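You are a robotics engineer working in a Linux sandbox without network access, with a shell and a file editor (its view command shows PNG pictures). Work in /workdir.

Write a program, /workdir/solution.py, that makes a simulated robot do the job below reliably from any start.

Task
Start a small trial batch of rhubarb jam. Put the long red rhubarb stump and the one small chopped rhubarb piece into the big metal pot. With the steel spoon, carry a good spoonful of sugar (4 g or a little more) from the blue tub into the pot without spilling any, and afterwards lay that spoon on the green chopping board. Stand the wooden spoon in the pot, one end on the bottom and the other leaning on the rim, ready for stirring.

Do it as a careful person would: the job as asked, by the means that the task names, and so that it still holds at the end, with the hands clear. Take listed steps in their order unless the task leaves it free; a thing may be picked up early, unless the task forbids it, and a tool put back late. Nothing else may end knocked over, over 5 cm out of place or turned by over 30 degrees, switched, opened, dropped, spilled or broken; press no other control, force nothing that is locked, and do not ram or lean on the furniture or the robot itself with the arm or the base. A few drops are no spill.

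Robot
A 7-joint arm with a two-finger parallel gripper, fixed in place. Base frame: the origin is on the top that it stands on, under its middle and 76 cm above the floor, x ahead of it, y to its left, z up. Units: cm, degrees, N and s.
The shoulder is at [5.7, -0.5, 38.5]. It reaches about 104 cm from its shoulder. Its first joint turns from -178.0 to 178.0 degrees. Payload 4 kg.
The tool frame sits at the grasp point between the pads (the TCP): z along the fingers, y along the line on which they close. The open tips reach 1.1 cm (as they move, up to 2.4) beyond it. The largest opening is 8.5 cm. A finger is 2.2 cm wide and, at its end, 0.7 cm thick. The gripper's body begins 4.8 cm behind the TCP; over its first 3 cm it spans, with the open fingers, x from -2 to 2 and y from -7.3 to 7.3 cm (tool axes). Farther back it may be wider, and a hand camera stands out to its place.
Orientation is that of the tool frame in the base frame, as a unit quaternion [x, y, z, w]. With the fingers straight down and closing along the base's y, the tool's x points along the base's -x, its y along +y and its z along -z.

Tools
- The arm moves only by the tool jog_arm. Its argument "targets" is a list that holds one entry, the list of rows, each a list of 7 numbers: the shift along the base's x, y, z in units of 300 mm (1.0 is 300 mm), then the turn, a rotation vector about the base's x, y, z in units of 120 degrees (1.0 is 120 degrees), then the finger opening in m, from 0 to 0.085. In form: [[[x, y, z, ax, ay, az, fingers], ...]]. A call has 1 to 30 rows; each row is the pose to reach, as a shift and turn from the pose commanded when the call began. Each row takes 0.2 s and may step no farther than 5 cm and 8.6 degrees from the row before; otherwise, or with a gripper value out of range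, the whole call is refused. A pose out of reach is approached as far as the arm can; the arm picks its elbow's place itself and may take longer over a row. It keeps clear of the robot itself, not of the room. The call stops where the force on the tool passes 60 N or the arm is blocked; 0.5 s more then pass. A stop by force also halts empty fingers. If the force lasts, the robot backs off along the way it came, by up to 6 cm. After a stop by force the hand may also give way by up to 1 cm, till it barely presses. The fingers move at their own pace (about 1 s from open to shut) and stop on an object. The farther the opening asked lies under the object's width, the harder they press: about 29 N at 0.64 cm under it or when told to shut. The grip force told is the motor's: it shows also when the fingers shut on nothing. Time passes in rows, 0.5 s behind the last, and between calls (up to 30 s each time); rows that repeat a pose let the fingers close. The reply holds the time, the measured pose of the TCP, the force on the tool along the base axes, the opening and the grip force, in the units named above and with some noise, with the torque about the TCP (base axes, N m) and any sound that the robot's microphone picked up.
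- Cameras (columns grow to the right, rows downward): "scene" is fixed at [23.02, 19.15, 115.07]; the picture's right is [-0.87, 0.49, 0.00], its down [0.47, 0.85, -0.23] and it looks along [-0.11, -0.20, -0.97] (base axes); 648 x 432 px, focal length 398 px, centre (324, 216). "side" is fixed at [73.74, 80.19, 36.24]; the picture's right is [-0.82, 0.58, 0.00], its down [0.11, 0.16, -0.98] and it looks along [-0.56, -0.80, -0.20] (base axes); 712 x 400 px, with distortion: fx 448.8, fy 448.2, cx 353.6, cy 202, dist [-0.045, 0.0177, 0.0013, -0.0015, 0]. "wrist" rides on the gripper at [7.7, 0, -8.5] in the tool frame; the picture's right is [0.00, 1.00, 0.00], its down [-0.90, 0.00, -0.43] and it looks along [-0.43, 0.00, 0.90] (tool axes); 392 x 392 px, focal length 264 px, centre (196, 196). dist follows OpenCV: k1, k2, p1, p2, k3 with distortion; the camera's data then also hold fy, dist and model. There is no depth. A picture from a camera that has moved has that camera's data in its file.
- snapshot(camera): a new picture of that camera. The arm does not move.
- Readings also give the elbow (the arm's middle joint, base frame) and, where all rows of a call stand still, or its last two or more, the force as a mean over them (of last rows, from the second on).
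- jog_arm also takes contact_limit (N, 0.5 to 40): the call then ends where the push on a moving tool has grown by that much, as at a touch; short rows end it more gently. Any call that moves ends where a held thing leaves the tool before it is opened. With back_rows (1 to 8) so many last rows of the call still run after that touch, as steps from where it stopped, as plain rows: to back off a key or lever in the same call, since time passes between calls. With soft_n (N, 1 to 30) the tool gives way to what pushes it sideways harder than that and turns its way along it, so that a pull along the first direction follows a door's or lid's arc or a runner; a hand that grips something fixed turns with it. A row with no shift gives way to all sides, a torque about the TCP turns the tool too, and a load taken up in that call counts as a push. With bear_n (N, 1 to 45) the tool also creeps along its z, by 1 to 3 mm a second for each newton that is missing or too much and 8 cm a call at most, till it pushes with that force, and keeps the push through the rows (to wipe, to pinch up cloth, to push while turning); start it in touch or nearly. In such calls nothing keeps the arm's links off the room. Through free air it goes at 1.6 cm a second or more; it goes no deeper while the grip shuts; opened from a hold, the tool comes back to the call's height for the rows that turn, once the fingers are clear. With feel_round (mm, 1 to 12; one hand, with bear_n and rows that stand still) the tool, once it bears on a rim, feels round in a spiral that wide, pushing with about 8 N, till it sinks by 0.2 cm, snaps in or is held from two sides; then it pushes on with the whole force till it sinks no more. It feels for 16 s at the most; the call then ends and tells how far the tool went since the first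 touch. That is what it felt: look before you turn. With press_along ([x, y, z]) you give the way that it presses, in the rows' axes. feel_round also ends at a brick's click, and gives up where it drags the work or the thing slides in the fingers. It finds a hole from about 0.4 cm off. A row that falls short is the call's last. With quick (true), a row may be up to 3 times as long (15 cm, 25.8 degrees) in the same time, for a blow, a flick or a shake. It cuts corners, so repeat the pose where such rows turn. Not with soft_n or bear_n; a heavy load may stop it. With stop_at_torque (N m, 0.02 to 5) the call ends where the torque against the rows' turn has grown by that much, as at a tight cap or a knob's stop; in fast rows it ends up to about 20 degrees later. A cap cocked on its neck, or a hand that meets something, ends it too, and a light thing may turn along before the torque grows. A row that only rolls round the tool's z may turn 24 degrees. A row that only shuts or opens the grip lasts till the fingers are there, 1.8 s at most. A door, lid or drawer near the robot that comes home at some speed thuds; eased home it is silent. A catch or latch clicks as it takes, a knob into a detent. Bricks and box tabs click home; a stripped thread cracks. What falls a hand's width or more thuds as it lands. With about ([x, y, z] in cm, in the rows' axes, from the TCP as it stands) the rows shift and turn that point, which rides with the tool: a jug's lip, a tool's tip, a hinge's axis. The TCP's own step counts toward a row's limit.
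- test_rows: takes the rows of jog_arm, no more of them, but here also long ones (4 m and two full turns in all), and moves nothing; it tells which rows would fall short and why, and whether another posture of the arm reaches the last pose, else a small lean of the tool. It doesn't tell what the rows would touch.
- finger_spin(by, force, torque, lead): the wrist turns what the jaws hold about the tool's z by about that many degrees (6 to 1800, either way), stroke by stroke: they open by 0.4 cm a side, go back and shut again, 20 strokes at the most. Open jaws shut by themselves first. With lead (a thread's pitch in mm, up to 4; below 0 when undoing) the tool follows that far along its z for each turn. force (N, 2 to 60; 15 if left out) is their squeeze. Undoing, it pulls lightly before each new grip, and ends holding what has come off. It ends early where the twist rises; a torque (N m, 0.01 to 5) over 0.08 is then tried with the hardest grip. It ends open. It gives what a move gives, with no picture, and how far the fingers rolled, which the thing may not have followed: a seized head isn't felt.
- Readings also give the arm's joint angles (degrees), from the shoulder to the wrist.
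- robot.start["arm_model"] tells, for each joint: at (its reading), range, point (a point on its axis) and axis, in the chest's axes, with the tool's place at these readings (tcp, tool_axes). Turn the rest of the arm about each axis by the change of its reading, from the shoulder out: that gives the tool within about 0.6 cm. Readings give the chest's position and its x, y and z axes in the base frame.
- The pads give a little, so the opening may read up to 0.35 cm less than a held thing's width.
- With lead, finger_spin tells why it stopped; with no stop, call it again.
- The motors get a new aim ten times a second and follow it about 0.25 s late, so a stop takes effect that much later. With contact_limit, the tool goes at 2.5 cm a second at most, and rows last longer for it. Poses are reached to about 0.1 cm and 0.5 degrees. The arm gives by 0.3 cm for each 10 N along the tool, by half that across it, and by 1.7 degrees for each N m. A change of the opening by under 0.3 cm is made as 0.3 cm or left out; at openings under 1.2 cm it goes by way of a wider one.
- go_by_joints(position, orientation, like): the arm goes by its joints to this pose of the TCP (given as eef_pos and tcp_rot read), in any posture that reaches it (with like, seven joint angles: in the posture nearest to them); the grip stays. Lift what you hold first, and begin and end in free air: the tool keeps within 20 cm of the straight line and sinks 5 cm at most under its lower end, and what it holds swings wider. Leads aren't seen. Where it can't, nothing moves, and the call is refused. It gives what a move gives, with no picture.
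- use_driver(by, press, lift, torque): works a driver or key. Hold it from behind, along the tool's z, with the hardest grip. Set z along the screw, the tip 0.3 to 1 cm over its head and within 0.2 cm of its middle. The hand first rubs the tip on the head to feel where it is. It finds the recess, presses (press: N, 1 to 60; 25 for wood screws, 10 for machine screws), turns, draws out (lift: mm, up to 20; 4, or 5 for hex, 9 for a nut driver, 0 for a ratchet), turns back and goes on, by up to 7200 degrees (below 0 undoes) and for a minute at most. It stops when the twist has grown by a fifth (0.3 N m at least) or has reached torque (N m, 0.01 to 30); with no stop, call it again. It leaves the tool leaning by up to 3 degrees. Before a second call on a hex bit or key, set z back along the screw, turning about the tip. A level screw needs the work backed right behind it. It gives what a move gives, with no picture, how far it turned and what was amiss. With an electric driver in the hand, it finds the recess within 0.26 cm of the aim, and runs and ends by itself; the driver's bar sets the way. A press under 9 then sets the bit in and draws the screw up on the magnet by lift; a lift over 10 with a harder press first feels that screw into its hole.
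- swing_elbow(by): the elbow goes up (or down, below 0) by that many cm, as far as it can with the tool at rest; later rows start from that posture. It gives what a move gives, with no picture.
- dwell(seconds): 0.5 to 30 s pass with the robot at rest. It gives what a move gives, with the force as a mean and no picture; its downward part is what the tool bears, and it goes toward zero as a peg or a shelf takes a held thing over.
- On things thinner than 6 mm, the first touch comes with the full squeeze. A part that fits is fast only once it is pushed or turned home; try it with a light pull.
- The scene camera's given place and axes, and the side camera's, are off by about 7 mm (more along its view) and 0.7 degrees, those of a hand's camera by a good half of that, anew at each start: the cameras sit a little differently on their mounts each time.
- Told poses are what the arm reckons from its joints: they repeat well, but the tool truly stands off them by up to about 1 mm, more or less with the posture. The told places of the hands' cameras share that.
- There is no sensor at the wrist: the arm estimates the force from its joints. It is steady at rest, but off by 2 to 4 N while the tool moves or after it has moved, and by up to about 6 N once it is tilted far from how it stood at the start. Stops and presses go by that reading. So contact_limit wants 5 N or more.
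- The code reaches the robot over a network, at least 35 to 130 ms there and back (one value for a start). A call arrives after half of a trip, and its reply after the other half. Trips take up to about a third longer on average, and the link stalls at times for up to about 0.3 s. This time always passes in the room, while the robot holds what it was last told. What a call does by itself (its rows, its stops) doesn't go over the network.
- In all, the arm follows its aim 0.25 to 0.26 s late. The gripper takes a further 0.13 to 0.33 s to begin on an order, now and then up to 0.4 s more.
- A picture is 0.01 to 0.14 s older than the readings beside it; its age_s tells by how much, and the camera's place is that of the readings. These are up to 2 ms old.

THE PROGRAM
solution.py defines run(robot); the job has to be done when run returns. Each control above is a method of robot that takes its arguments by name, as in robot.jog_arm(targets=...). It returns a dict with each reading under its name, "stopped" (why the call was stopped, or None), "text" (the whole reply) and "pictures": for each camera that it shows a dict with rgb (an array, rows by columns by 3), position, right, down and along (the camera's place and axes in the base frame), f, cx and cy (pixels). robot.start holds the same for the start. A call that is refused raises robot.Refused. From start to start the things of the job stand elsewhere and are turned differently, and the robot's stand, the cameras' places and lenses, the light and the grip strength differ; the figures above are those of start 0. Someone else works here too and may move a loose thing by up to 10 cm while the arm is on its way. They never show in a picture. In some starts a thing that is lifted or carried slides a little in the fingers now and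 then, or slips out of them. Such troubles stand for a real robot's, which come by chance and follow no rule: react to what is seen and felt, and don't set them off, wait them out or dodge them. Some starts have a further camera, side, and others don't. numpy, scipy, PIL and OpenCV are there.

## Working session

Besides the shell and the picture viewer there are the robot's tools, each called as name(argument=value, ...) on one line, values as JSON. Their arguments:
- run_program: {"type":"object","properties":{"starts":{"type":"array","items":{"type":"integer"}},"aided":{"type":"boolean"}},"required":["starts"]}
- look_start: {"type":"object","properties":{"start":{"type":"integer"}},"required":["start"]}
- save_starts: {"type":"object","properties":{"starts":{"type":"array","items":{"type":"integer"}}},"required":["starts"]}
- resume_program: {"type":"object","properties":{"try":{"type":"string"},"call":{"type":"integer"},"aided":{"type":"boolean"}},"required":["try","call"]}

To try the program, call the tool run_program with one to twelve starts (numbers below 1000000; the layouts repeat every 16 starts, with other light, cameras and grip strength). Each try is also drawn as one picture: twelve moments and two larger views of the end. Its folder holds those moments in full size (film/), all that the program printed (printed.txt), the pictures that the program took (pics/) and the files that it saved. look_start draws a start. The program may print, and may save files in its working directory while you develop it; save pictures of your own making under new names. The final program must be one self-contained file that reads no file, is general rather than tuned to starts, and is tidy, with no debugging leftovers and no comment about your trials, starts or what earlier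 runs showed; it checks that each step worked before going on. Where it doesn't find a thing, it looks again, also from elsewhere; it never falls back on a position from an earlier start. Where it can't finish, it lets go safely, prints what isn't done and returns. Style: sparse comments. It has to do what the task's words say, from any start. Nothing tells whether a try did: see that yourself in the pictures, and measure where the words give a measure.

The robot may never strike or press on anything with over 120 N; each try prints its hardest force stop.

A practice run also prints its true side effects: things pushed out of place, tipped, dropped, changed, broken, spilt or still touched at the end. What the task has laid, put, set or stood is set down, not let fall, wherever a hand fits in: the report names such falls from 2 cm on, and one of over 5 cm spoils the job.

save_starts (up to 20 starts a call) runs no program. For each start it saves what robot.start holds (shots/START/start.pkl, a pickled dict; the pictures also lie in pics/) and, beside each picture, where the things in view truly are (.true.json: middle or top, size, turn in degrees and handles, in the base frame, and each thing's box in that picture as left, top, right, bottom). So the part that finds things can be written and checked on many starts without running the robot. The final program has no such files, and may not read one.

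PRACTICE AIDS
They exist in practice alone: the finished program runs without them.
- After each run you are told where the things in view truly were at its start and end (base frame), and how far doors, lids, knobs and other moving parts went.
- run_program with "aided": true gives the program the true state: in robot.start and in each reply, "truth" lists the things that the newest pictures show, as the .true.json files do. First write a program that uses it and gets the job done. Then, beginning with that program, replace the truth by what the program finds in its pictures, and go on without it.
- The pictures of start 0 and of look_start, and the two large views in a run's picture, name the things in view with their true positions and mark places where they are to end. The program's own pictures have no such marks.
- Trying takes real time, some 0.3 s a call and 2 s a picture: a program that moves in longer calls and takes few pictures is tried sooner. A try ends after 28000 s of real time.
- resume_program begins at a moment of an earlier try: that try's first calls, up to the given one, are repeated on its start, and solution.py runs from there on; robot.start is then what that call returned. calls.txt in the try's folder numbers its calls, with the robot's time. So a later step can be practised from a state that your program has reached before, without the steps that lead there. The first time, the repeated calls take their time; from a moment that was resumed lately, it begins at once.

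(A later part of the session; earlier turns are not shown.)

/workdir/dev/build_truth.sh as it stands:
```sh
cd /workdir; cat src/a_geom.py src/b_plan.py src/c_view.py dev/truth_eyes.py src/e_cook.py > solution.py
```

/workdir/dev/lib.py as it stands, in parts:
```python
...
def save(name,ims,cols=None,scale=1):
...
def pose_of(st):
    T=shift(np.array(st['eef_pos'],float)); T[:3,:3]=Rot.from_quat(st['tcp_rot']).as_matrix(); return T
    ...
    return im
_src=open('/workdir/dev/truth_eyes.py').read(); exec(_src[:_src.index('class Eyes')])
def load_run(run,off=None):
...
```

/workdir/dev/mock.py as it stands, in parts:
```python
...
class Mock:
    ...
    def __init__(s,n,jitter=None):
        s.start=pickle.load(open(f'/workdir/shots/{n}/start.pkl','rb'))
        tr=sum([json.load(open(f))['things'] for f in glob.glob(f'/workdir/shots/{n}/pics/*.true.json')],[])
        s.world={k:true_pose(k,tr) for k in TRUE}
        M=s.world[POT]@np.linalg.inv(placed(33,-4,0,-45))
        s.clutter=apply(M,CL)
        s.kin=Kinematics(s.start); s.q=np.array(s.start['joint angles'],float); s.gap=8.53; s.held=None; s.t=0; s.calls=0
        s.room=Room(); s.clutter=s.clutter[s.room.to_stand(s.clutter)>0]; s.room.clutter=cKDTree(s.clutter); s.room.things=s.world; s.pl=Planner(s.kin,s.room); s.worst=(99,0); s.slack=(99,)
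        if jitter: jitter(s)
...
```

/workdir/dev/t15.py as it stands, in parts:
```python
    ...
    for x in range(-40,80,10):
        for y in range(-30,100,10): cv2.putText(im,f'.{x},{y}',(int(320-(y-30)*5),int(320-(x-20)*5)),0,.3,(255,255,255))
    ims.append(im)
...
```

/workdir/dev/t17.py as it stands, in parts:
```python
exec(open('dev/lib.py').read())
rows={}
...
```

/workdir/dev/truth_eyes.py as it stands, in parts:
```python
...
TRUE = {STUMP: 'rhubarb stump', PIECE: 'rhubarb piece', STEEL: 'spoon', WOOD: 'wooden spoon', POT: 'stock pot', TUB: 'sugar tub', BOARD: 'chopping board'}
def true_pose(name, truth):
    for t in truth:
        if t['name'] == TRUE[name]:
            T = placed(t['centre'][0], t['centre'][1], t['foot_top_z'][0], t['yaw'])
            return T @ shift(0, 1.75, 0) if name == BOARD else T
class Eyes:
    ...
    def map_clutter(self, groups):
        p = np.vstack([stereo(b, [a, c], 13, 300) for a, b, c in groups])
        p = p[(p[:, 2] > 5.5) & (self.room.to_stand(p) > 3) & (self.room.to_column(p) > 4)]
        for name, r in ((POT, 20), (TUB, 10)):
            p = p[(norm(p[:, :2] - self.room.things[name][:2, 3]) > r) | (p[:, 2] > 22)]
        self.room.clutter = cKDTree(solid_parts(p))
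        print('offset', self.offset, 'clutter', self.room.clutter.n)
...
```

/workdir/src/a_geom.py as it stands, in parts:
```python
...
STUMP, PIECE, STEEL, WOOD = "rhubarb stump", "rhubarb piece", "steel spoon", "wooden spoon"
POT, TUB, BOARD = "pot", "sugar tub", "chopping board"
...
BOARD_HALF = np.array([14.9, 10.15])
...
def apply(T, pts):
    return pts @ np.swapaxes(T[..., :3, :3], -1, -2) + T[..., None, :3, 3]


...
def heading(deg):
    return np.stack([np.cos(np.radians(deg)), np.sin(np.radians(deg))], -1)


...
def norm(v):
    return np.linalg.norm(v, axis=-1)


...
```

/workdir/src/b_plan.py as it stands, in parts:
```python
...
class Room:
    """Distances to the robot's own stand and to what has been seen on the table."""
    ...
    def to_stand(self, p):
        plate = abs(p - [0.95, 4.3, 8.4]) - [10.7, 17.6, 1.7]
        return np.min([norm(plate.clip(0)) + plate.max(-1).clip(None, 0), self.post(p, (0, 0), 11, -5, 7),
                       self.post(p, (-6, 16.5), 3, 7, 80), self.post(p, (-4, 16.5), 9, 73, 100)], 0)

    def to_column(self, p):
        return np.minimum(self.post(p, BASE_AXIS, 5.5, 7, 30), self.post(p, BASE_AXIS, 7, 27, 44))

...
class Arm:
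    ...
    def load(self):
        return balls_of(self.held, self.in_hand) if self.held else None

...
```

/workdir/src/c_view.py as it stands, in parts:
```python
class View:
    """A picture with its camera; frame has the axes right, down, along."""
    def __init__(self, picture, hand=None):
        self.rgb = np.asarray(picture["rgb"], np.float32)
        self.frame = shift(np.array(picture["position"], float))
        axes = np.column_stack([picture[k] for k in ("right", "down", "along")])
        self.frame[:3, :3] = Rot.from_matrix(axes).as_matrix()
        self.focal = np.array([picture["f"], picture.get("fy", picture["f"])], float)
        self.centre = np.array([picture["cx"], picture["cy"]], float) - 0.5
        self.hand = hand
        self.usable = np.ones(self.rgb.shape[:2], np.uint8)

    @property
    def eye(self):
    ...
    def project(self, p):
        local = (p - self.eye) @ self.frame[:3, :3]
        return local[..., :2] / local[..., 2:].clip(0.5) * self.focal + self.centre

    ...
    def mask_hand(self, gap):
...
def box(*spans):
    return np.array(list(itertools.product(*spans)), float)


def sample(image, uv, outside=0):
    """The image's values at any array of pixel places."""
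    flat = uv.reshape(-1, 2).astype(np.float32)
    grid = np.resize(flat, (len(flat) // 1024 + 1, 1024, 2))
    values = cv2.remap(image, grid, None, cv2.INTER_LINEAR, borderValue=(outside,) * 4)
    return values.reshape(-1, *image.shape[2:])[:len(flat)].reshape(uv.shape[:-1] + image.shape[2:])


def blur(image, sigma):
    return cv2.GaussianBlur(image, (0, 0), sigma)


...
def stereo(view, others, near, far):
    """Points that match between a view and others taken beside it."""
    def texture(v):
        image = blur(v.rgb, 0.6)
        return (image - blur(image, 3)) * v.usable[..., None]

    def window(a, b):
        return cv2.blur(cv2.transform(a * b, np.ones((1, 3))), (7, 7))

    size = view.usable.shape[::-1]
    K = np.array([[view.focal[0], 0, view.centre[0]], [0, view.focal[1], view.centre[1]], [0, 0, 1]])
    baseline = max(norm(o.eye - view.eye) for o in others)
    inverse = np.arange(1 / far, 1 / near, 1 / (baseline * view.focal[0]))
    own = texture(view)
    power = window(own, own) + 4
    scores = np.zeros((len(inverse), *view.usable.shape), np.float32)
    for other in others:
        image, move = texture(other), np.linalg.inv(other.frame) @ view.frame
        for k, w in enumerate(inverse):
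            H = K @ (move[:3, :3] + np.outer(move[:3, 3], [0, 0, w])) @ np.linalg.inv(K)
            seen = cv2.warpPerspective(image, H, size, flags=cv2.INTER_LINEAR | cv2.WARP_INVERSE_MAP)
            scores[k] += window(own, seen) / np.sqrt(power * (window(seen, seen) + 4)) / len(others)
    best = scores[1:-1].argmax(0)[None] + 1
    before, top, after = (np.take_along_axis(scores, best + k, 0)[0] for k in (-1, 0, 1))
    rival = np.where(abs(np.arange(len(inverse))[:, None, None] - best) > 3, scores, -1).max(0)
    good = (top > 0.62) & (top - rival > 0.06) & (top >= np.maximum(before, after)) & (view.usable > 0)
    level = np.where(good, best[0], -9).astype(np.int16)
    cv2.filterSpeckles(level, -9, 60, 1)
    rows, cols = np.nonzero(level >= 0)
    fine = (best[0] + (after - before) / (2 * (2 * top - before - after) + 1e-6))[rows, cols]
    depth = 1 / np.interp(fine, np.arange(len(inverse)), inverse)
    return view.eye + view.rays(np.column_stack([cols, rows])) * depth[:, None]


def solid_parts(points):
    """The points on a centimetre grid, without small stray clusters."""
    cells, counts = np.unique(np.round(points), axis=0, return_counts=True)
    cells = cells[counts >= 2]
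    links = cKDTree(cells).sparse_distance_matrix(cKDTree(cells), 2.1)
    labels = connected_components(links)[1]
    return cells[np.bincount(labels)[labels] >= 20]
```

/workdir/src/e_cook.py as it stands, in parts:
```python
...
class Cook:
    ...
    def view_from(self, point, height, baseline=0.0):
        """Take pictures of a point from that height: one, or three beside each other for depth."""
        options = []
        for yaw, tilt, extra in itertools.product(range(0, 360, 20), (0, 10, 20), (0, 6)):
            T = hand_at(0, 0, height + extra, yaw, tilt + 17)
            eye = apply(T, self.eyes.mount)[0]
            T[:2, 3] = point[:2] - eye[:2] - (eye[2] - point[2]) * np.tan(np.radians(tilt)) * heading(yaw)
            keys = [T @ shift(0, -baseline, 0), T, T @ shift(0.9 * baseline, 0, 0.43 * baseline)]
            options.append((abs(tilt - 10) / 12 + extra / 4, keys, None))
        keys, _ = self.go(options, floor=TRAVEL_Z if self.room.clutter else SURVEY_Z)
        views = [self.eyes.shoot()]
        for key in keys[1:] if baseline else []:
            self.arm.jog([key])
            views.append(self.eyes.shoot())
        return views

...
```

```bash
cd /workdir && python - <<'E'
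import re
s=open('src/c_view.py').read()
s=s.replace('''    scores = np.zeros((len(inverse), *view.usable.shape), np.float32)
    for other in others:
''','''    each = np.zeros((len(others), len(inverse), *view.usable.shape), np.float32)
    for other, scores in zip(others, each):
''')
s=s.replace('''            scores[k] += window(own, seen) / np.sqrt(power * (window(seen, seen) + 4)) / len(others)
''','''            scores[k] = window(own, seen) / np.sqrt(power * (window(seen, seen) + 4))
    scores = (each.mean(0) + each.min(0)) / 2
''')
open('src/c_view.py','w').write(s)
E
cat > dev/t18.py <<'E'
exec(open('dev/lib.py').read())
ims=[]
for run in sys.argv[1:]:
    d=load_run(run); sv=d['survey']; room=Room(); truth=sum([v.e['truth'] for v in sv],[])
    room.things={n:true_pose(n,truth) for n in TRUE}
    t=time.time()
    ps=[stereo(sv[k+1],[sv[k],sv[k+2]],13,300) for k in range(0,len(sv),3)]
    print(run,time.time()-t)
    p=np.vstack(ps); g=np.concatenate([np.full(len(q),k) for k,q in enumerate(ps)])
    keep=(p[:, 2] > 5.5) & (room.to_stand(p) > 3) & (room.to_column(p) > 4)
    for name, r in ((POT, 20), (TUB, 10)):
        keep&=(norm(p[:, :2] - room.things[name][:2, 3]) > r) | (p[:, 2] > 22)
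    c=solid_parts(p[keep])
    im=np.zeros((640,640,3))
    for x,y,z in c[np.argsort(c[:,2])]:
        cv2.circle(im,(int(320-(y-30)*5),int(320-(x-20)*5)),3,cv2.applyColorMap(np.array([[min(255,z*4.3)]],np.uint8),cv2.COLORMAP_JET)[0,0,::-1].tolist(),-1)
    for x in range(-40,80,10):
        for y in range(-30,100,10): cv2.putText(im,f'.{x},{y}',(int(320-(y-30)*5),int(320-(x-20)*5)),0,.3,(255,255,255))
    ims.append(im)
    b=apply(np.linalg.inv(room.things[BOARD]),p); bad=keep&(abs(b[:,:2])<BOARD_HALF+(3,12)).all(1)&(p[:,2]<12)&(b[:,1]>0)
    print(np.bincount(g[bad],minlength=7))
save('a',ims,3)
E
python dev/t18.py 015_start1 015_start12 015_start4
```

```text
015_start1 4.345350742340088
[ 0  5 19  0 49 13  0]
015_start12 3.919208288192749
[ 0 30 13  9 30 30  0]
015_start4 4.155735492706299
[ 0  0  2  0  0 36  0]
```

View /workdir/pics/a.png

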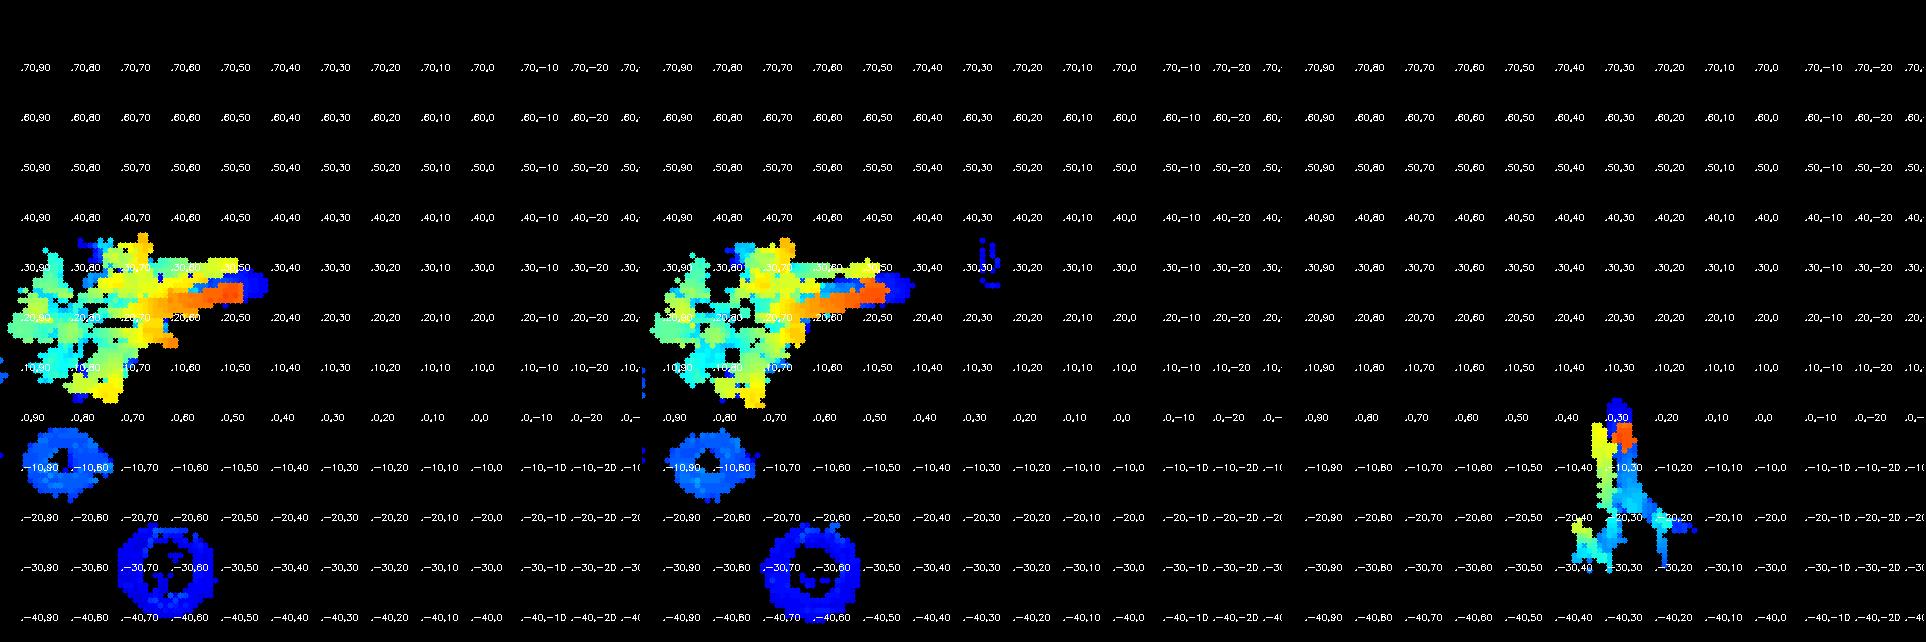

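```bash
cd /workdir && python - <<'E'
s=open('src/c_view.py').read()
s=s.replace('''    """Points that match between a view and others taken beside it."""''','''    """Points that match between a view and others taken beside it; leaves their depths in the view."""''')
s=s.replace('''    depth = 1 / np.interp(fine, np.arange(len(inverse)), inverse)
    return''','''    view.depth[rows, cols] = depth = 1 / np.interp(fine, np.arange(len(inverse)), inverse)
    return''')
s=s.replace('''        self.usable = np.ones(self.rgb.shape[:2], np.uint8)
''','''        self.usable = np.ones(self.rgb.shape[:2], np.uint8)
        self.depth = np.full(self.rgb.shape[:2], np.nan, np.float32)
''')
s=s.replace('''def solid_parts(points):
    """The points on a centimetre grid, without small stray clusters."""
    cells, counts = np.unique(np.round(points), axis=0, return_counts=True)
''','''def solid_parts(points, views):
    """The points on a centimetre grid, without those that most views see through and without stray clusters."""
    beyond = np.array([sample(v.depth, v.project(points), np.nan) - (points - v.eye) @ v.frame[:3, 2] for v in views])
    points = points[(abs(beyond) < 3).sum(0) > (beyond > 3).sum(0)]
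    cells, counts = np.unique(np.round(points), axis=0, return_counts=True)
''')
open('src/c_view.py','w').write(s)
s=open('dev/t18.py').read().replace('solid_parts(p[keep])','solid_parts(p[keep],sv[1::3])')
open('dev/t18.py','w').write(s)
s=open('dev/truth_eyes.py').read().replace('solid_parts(p)','solid_parts(p, [g[1] for g in groups])')
open('dev/truth_eyes.py','w').write(s)
E
python dev/t18.py 015_start1 015_start12 015_start4
```

```text
015_start1 4.800200462341309
[ 0  5 19  0 49 13  0]
015_start12 4.7764036655426025
[ 0 30 13  9 30 30  0]
015_start4 4.942761182785034
[ 0  0  2  0  0 36  0]
```

View /workdir/pics/a.png

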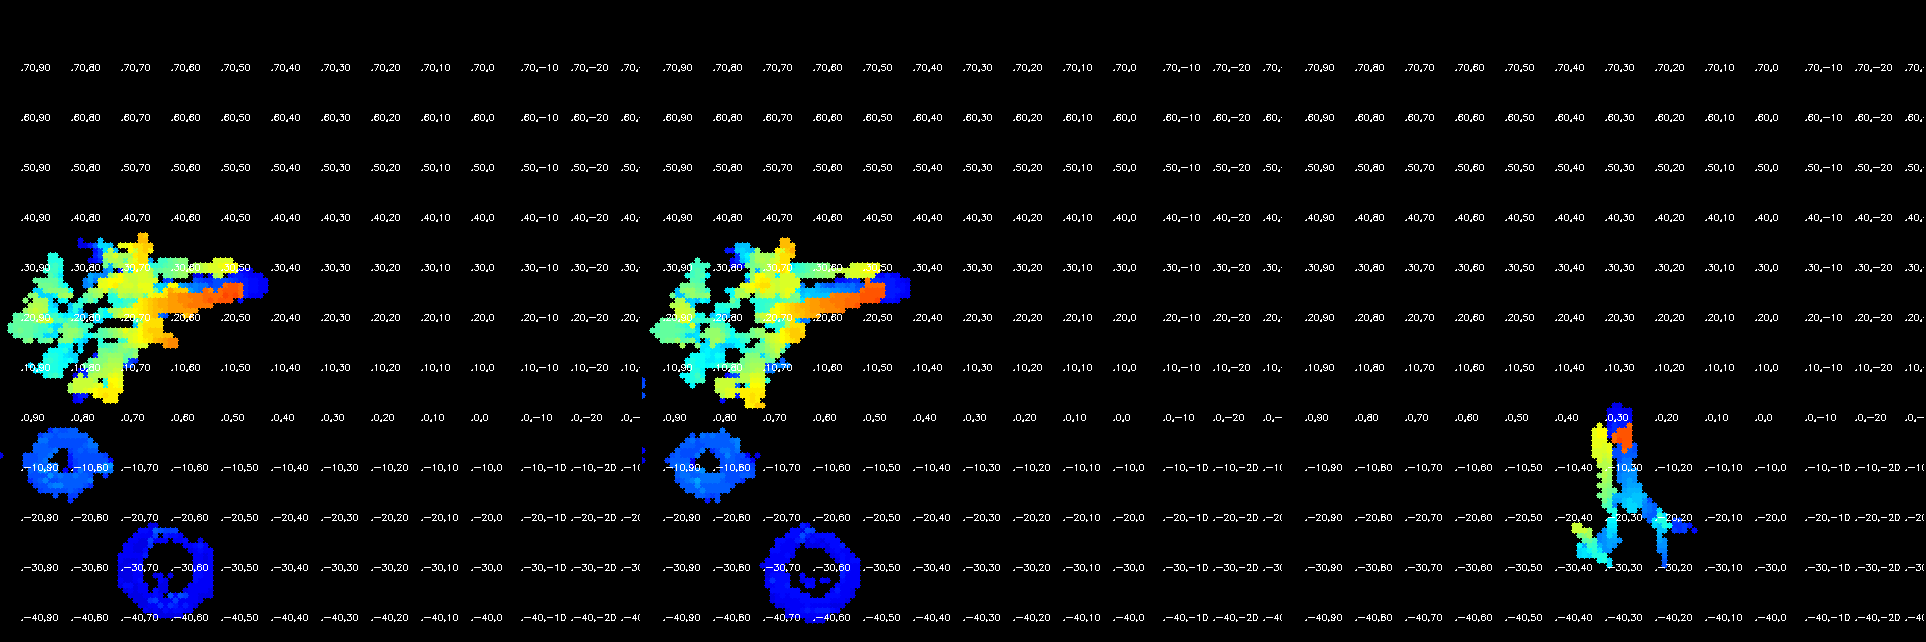

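```bash
cd /workdir && cat > dev/t19.py <<'E'
exec(open('dev/lib.py').read())
ims=[]
for n in sorted(os.listdir('shots'),key=int):
    st=pickle.load(open(f'shots/{n}/start.pkl','rb')); v=View(st['pictures']['wrist'],pose_of(st))
    tr=sum([json.load(open(f))['things'] for f in glob.glob(f'/workdir/shots/{n}/pics/*.true.json')],[])
    L=np.log(v.rgb+8); C=np.dstack([L[...,0]-L[...,1],L[...,2]-L[...,1],L[...,1]])
    v.mask_hand(8.5)
    fing=np.median(C[345:385][:,np.r_[0:25,367:392]].reshape(-1,3),0)
    red=(C[...,0]>.45)&(v.usable>0)
    out=[f'{n:>7} fing {fing} table {np.median(C[red],0)}']
    for name,pts in ((WOOD,box(np.linspace(-14,14,30),(0,),(1.,))),(BOARD,box(np.linspace(-13,13,10),np.linspace(-8,8,8),(.8,))),(STUMP,box(np.linspace(-2,2,9),(-.4,0,.4),(1.,)))):
        uv=v.project(apply(true_pose(name,tr),pts)); ok=sample(v.usable,uv)>0
        if ok.sum()>5: out.append(f'{name[:6]} {np.median(sample(C,uv[ok]),0)}')
    print(*out); im=v.rgb.copy(); cv2.putText(im,n,(3,20),0,.7,(255,255,0)); ims.append(im)
save('a',ims,8,.6)
E
python dev/t19.py
```

```text
      0 fing [0.02 0.   3.83] table [ 0.6  -0.51  4.37] wooden [ 0.18 -0.34  5.19] choppi [-0.25 -1.09  5.2 ] rhubar [0.43 0.03 4.64]
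      1 fing [ 0.09 -0.1   4.01] table [ 0.73 -0.62  4.29] wooden [ 0.32 -0.45  5.05] choppi [-0.12 -1.23  5.1 ] rhubar [ 0.69 -0.09  4.34]
      2 fing [-0.03 -0.02  4.26] table [ 0.74 -0.6   4.19] wooden [ 0.26 -0.38  5.04] choppi [-0.17 -1.15  5.19] rhubar [ 0.78 -0.05  4.22]
      3 fing [ 0.04 -0.06  3.69] table [ 0.68 -0.56  4.26] wooden [ 0.22 -0.41  5.03]
      4 fing [ 0.06 -0.08  3.47] table [ 0.74 -0.55  4.25]
      5 fing [ 0.04 -0.03  3.83] table [ 0.65 -0.59  4.32] wooden [ 0.3  -0.46  4.86] choppi [-0.18 -1.14  5.12] rhubar [ 0.52 -0.07  4.31]
      6 fing [ 0.07 -0.08  3.78] table [ 0.7  -0.65  4.42] wooden [ 0.37 -0.49  4.82] choppi [-0.16 -1.21  5.26] rhubar [ 0.8  -0.05  4.17]
      7 fing [ 0.07 -0.03  3.69] table [ 0.71 -0.6   4.28] wooden [ 0.41 -0.52  4.67] choppi [-0.25 -1.29  5.2 ] rhubar [0.87 0.01 3.95]
      8 fing [ 0.08 -0.07  3.47] table [ 0.69 -0.58  4.11] wooden [ 0.24 -0.41  4.94] choppi [-0.19 -1.17  5.03] rhubar [ 0.59 -0.04  4.11]
      9 fing [ 0.09 -0.08  3.64] table [ 0.69 -0.6   4.13] wooden [ 0.24 -0.4   5.05] choppi [-0.17 -1.17  5.03] rhubar [ 0.58 -0.07  4.22]
     10 fing [ 0.07 -0.04  3.71] table [ 0.68 -0.64  4.36] wooden [ 0.41 -0.56  4.64] choppi [-0.11 -1.09  5.16] rhubar [ 0.68 -0.04  4.2 ]
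     11 fing [ 0.11 -0.06  3.54] table [ 0.73 -0.61  4.01] wooden [ 0.33 -0.45  4.76] choppi [-0.16 -1.17  4.94] rhubar [ 0.19 -0.89  4.26]
     12 fing [ 0.1  -0.06  3.66] table [ 0.76 -0.63  4.34] wooden [ 0.65 -0.75  4.52]
     13 fing [ 0.09 -0.08  3.43] table [ 0.69 -0.61  4.2 ] wooden [ 0.56 -0.73  4.33] choppi [-0.16 -1.14  5.08] rhubar [ 0.57 -0.01  4.38]
     14 fing [ 0.14 -0.15  3.71] table [ 0.76 -0.67  4.41] wooden [ 0.31 -0.48  5.07] choppi [-0.21 -1.4   5.27]
     15 fing [ 0.2  -0.16  3.58] table [ 0.81 -0.66  4.13] wooden [ 0.35 -0.48  5.05] choppi [-0.07 -1.29  5.08] rhubar [ 0.72 -0.14  4.41]
     16 fing [ 0.1  -0.11  3.61] table [ 0.69 -0.69  4.22] wooden [ 0.28 -0.46  4.93] choppi [-0.16 -1.23  5.  ] rhubar [ 0.65 -0.08  4.04]
     17 fing [ 0.08 -0.06  3.64] table [ 0.71 -0.55  4.13] wooden [ 0.22 -0.4   4.99] choppi [-0.2  -1.16  5.12] rhubar [ 0.66 -0.06  4.27]
     18 fing [ 0.11 -0.1   3.64] table [ 0.79 -0.62  4.08] wooden [ 0.31 -0.35  4.81] choppi [-0.1  -1.16  5.12] rhubar [ 0.94 -0.08  3.87]
     19 fing [ 0.06 -0.03  3.66] table [ 0.71 -0.53  4.19] wooden [ 0.25 -0.39  4.99] choppi [-0.15 -1.15  5.12] rhubar [ 0.85 -0.05  3.92]
     20 fing [ 0.   -0.05  3.58] table [ 0.76 -0.57  4.16] wooden [ 0.27 -0.41  4.92]
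     21 fing [-0.07 -0.03  3.74] table [ 0.57 -0.63  4.16] wooden [ 0.16 -0.39  4.74] choppi [-0.24 -1.08  4.96] rhubar [ 0.55 -0.01  4.  ]
     22 fing [ 0.09 -0.04  3.95] table [ 0.76 -0.59  4.38] wooden [ 0.26 -0.38  5.28] choppi [-0.14 -1.14  5.37] rhubar [ 0.87 -0.06  4.26]
     23 fing [ 0.08 -0.1   3.69] table [ 0.66 -0.68  4.38] wooden [ 0.26 -0.45  5.07] choppi [-0.16 -1.16  5.14] rhubar [ 0.6  -0.07  4.3 ]
    100 fing [ 0.03 -0.09  3.61] table [ 0.77 -0.57  4.32]
   1001 fing [ 0.16 -0.13  3.5 ] table [ 0.8  -0.64  4.01] wooden [ 0.32 -0.46  4.63] choppi [-0.12 -1.23  5.04] rhubar [ 0.85 -0.07  3.85]
  20002 fing [0.07 0.   3.56] table [ 0.76 -0.55  4.11] wooden [ 0.29 -0.36  4.97] choppi [-0.15 -1.07  5.17] rhubar [ 0.77 -0.21  4.02]
  54324 fing [ 0.07 -0.11  3.58] table [ 0.75 -0.59  4.34]
  77781 fing [ 0.1  -0.11  3.43] table [ 0.73 -0.71  4.11] wooden [ 0.27 -0.44  4.85] choppi [-0.25 -1.43  5.  ] rhubar [0.78 0.06 3.79]
 123463 fing [ 0.13 -0.11  3.58] table [ 0.75 -0.69  4.25] wooden [ 0.3  -0.46  4.97] choppi [-0.11 -1.26  5.1 ] rhubar [ 0.82 -0.08  4.04]
 300003 fing [ 0.14 -0.11  3.4 ] table [ 0.74 -0.66  4.06] wooden [ 0.32 -0.45  4.85] choppi [-0.15 -1.23  4.96] rhubar [ 0.68 -0.08  4.18]
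 999990 fing [ 0.13 -0.11  3.66] table [ 0.72 -0.71  4.28] wooden [ 0.29 -0.45  4.97] choppi [-0.12 -1.18  5.06] rhubar [ 0.62 -0.15  4.28]
```

View /workdir/pics/a.png

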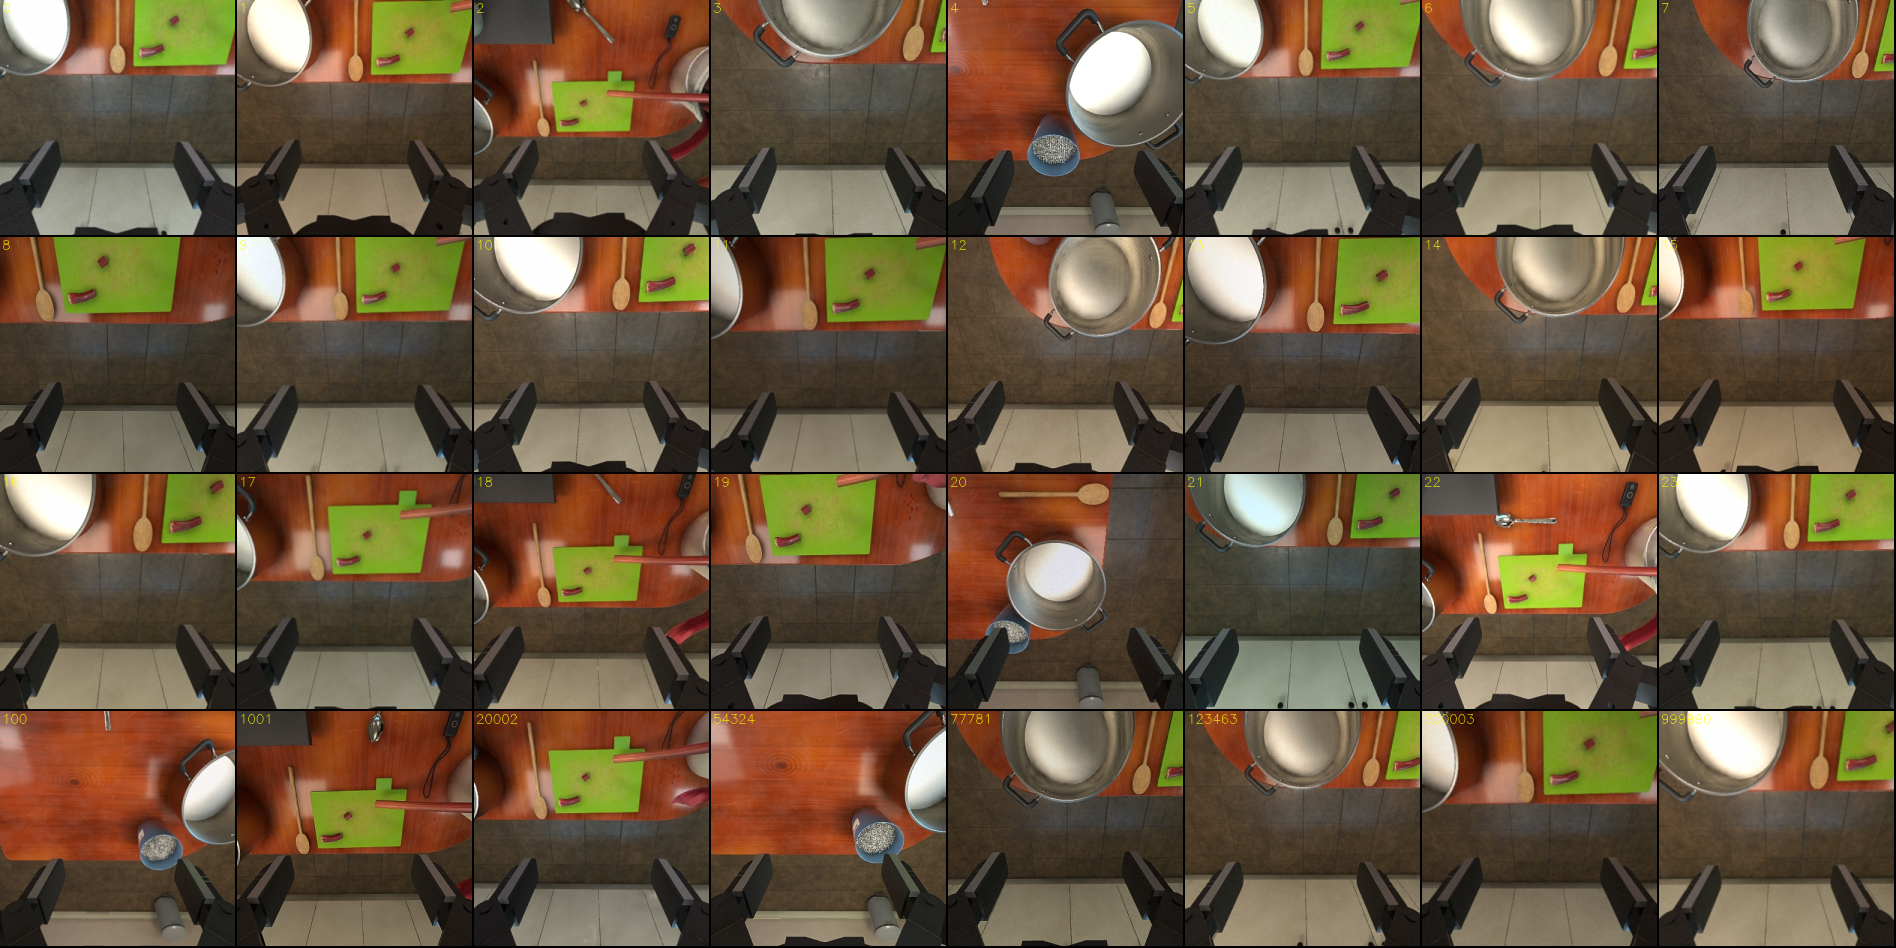

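```bash
cd /workdir && cat > dev/t20.py <<'E'
exec(open('dev/lib.py').read())
def ramp(x,a,b): return np.clip((x-a)/(b-a),0,1)
def feats(rgb):
    L=np.log(blur(rgb,.6)+8); u,v,g=L[...,0]-L[...,1],L[...,2]-L[...,1],L[...,1]
    return dict(board=ramp(-u-v,.4,1.2), rh=ramp(u+1.5*v,-.1,.5)*ramp(u,.15,.4), tub=ramp(v-u,0,.5),
       steel=ramp(np.hypot(u-.06,v+.05),.7,.15), wood=ramp(g-2*(u+v),4.2,5.3)*ramp(u,0,.15)*ramp(-v,.15,.3), pot=ramp(L[...,2],3.9,5)*ramp(np.hypot(u-.06,v+.05),.6,.2))
ims=[]
for run,ks in (('015_start1',(4,10,13,16)),('015_start4',(25,45))):
    d=load_run(run)
    for k in ks:
        v=d['views'][k]; ims+=[v.rgb]+[f*255 for f in feats(v.rgb).values()]
save('a',ims,7,.72)
E
python dev/t20.py
```

```text
(no output)
```

View /workdir/pics/a.png

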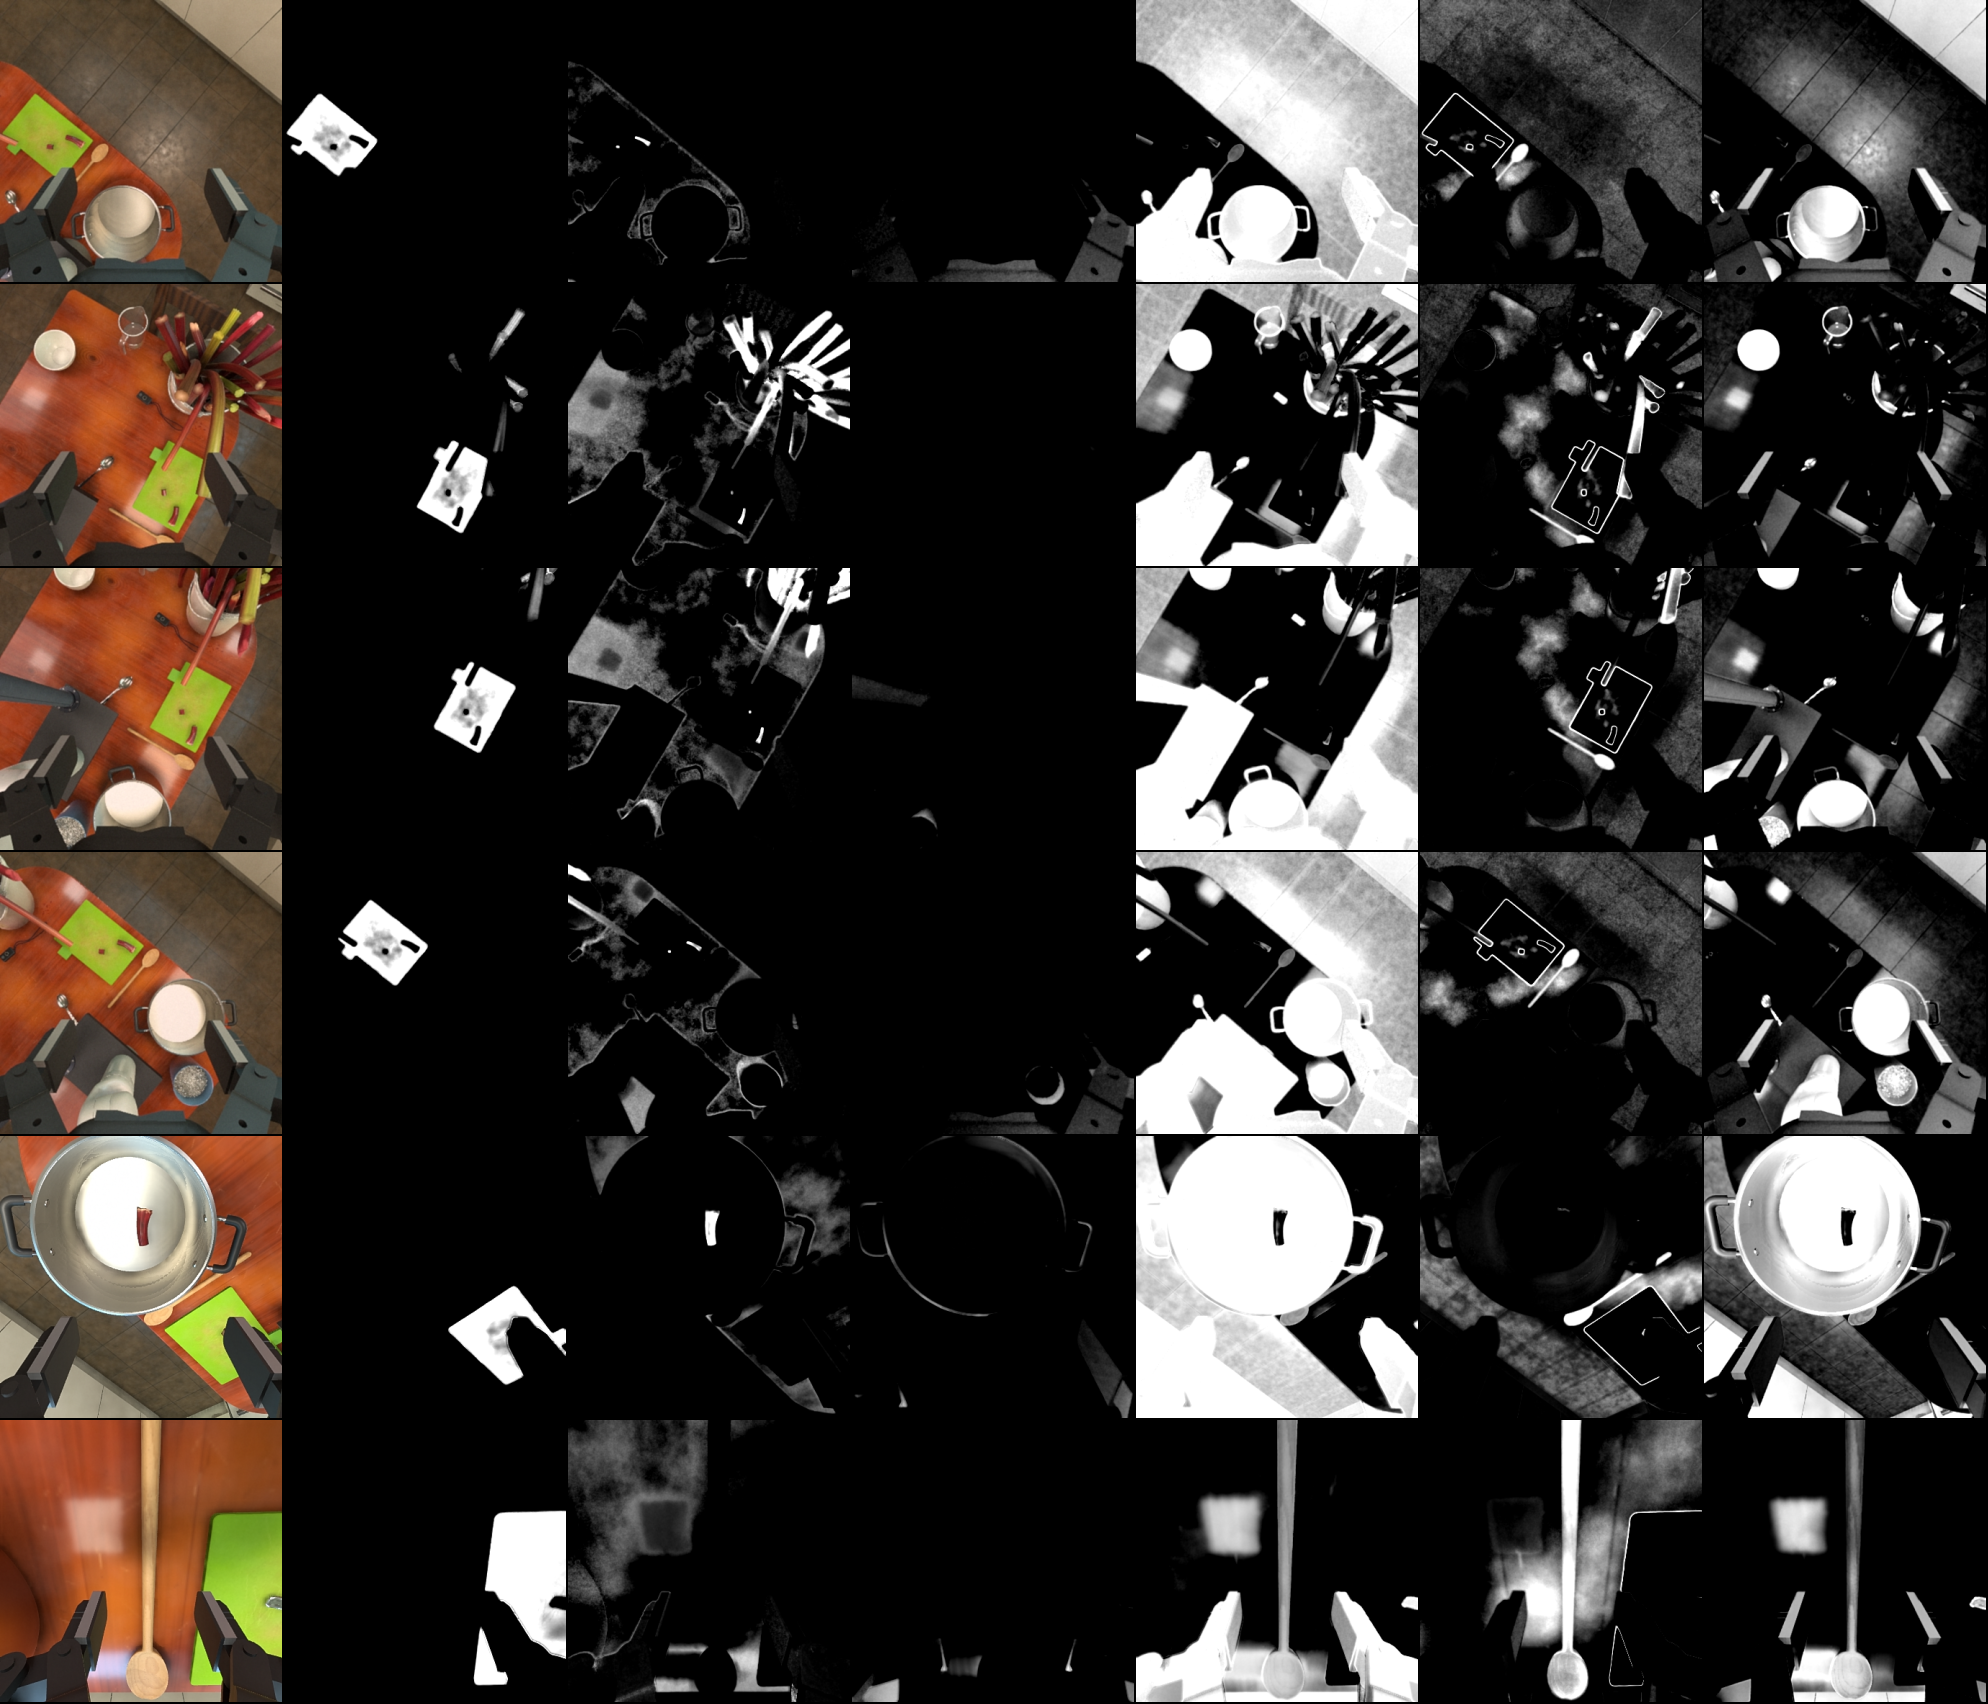

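```bash
cd /workdir && cat > dev/t21.py <<'E'
exec(open('dev/lib.py').read())
def chroma(rgb):
    L=np.log(rgb+8); return np.dstack([L[...,0]-L[...,1],L[...,2]-L[...,1],L[...,1]])
ims=[]
for run in ('015_start1','015_start4','015_start12'):
    d=load_run(run)
    cast=np.median(np.concatenate([chroma(v.rgb)[v.usable==0] for v in d['survey']]),0); print(run,'cast',cast); cast[2]=0
    for name,z,R in ((POT,16,19),(TUB,14.5,9),(BOARD,.8,19)):
        vs=[v for v in d['views'] if any(u[0]=='find' and u[1]==name and u[2] is not None for u in v.e['use'])][:2]
        for v in vs:
            T=true_pose(name,v.e['truth']); res=R/190
            x,y=np.meshgrid(np.arange(-190,190)*res,np.arange(190,-190,-1)*res)
            im=sample(v.rgb,v.project(apply(T,np.dstack([x,y,0*x+z]).reshape(-1,3)).reshape(*x.shape,3)))
            if name!=BOARD:
                r={POT:11.5,TUB:6.1}[name]
                for a in range(0,360,6): im[int(190-r/res*np.sin(np.radians(a))),int(190+r/res*np.cos(np.radians(a)))]=(0,255,255)
                rr=np.arange(r-.8,r+.8,.1)
                P=np.concatenate([rr[:,None,None]*heading(np.arange(0,360,3.)),np.full((len(rr),120,1),z)],-1)
                C=sample(chroma(v.rgb)-cast.astype(np.float32),v.project(apply(T,P)),np.nan)
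                g=norm(np.diff(C,axis=0)); print(name,'edge r',(rr[:-1]+.05)[np.nanmean(g,1).argmax()],'inner',np.nanpercentile(C[5],[10,50,90],axis=0).T.tolist().__repr__()[:0],np.nanpercentile(C[5],[10,50,90],axis=0).T.ravel())
            ims.append(im)
save('a',ims,5)
E
python dev/t21.py
```

```text
015_start1 cast [ 0.09 -0.13  4.23]
pot edge r 11.949999999999996 inner  [-0.07  0.04  0.08 -0.1  -0.06  0.03  4.36  4.66  5.16]
pot edge r 11.649999999999997 inner  [-0.07  0.06  0.08 -0.11 -0.07  0.    4.56  4.72  4.93]
sugar tub edge r 6.449999999999996 inner  [-0.35 -0.24 -0.08  0.1   0.2   0.23  4.7   4.94  5.03]
sugar tub edge r 6.2499999999999964 inner  [-0.27 -0.11  0.03 -0.06  0.08  0.25  4.69  4.86  5.04]
015_start4 cast [ 0.04 -0.06  4.38]
pot edge r 12.149999999999995 inner  [-0.13  0.01  0.07 -0.09 -0.06  0.07  4.07  4.76  5.3 ]
pot edge r 11.749999999999996 inner  [-0.14  0.01  0.05 -0.1  -0.07  0.05  4.53  4.78  5.21]
sugar tub edge r 6.349999999999996 inner  [-0.4  -0.23 -0.15  0.15  0.2   0.23  4.68  4.94  5.04]
sugar tub edge r 6.349999999999996 inner  [-0.36 -0.09  0.02 -0.07  0.09  0.23  4.71  4.94  5.13]
015_start12 cast [ 0.08 -0.11  4.28]
pot edge r 12.149999999999995 inner  [-0.09  0.02  0.06 -0.12 -0.07  0.05  4.28  4.77  5.28]
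pot edge r 12.149999999999995 inner  [-0.11 -0.01  0.05 -0.1  -0.04  0.06  4.34  4.62  5.07]
sugar tub edge r 6.349999999999996 inner  [-0.36 -0.22 -0.11  0.1   0.2   0.23  4.66  4.8   4.93]
sugar tub edge r 6.349999999999996 inner  [-0.25 -0.13  0.01 -0.04  0.12  0.24  4.64  4.77  4.95]
```

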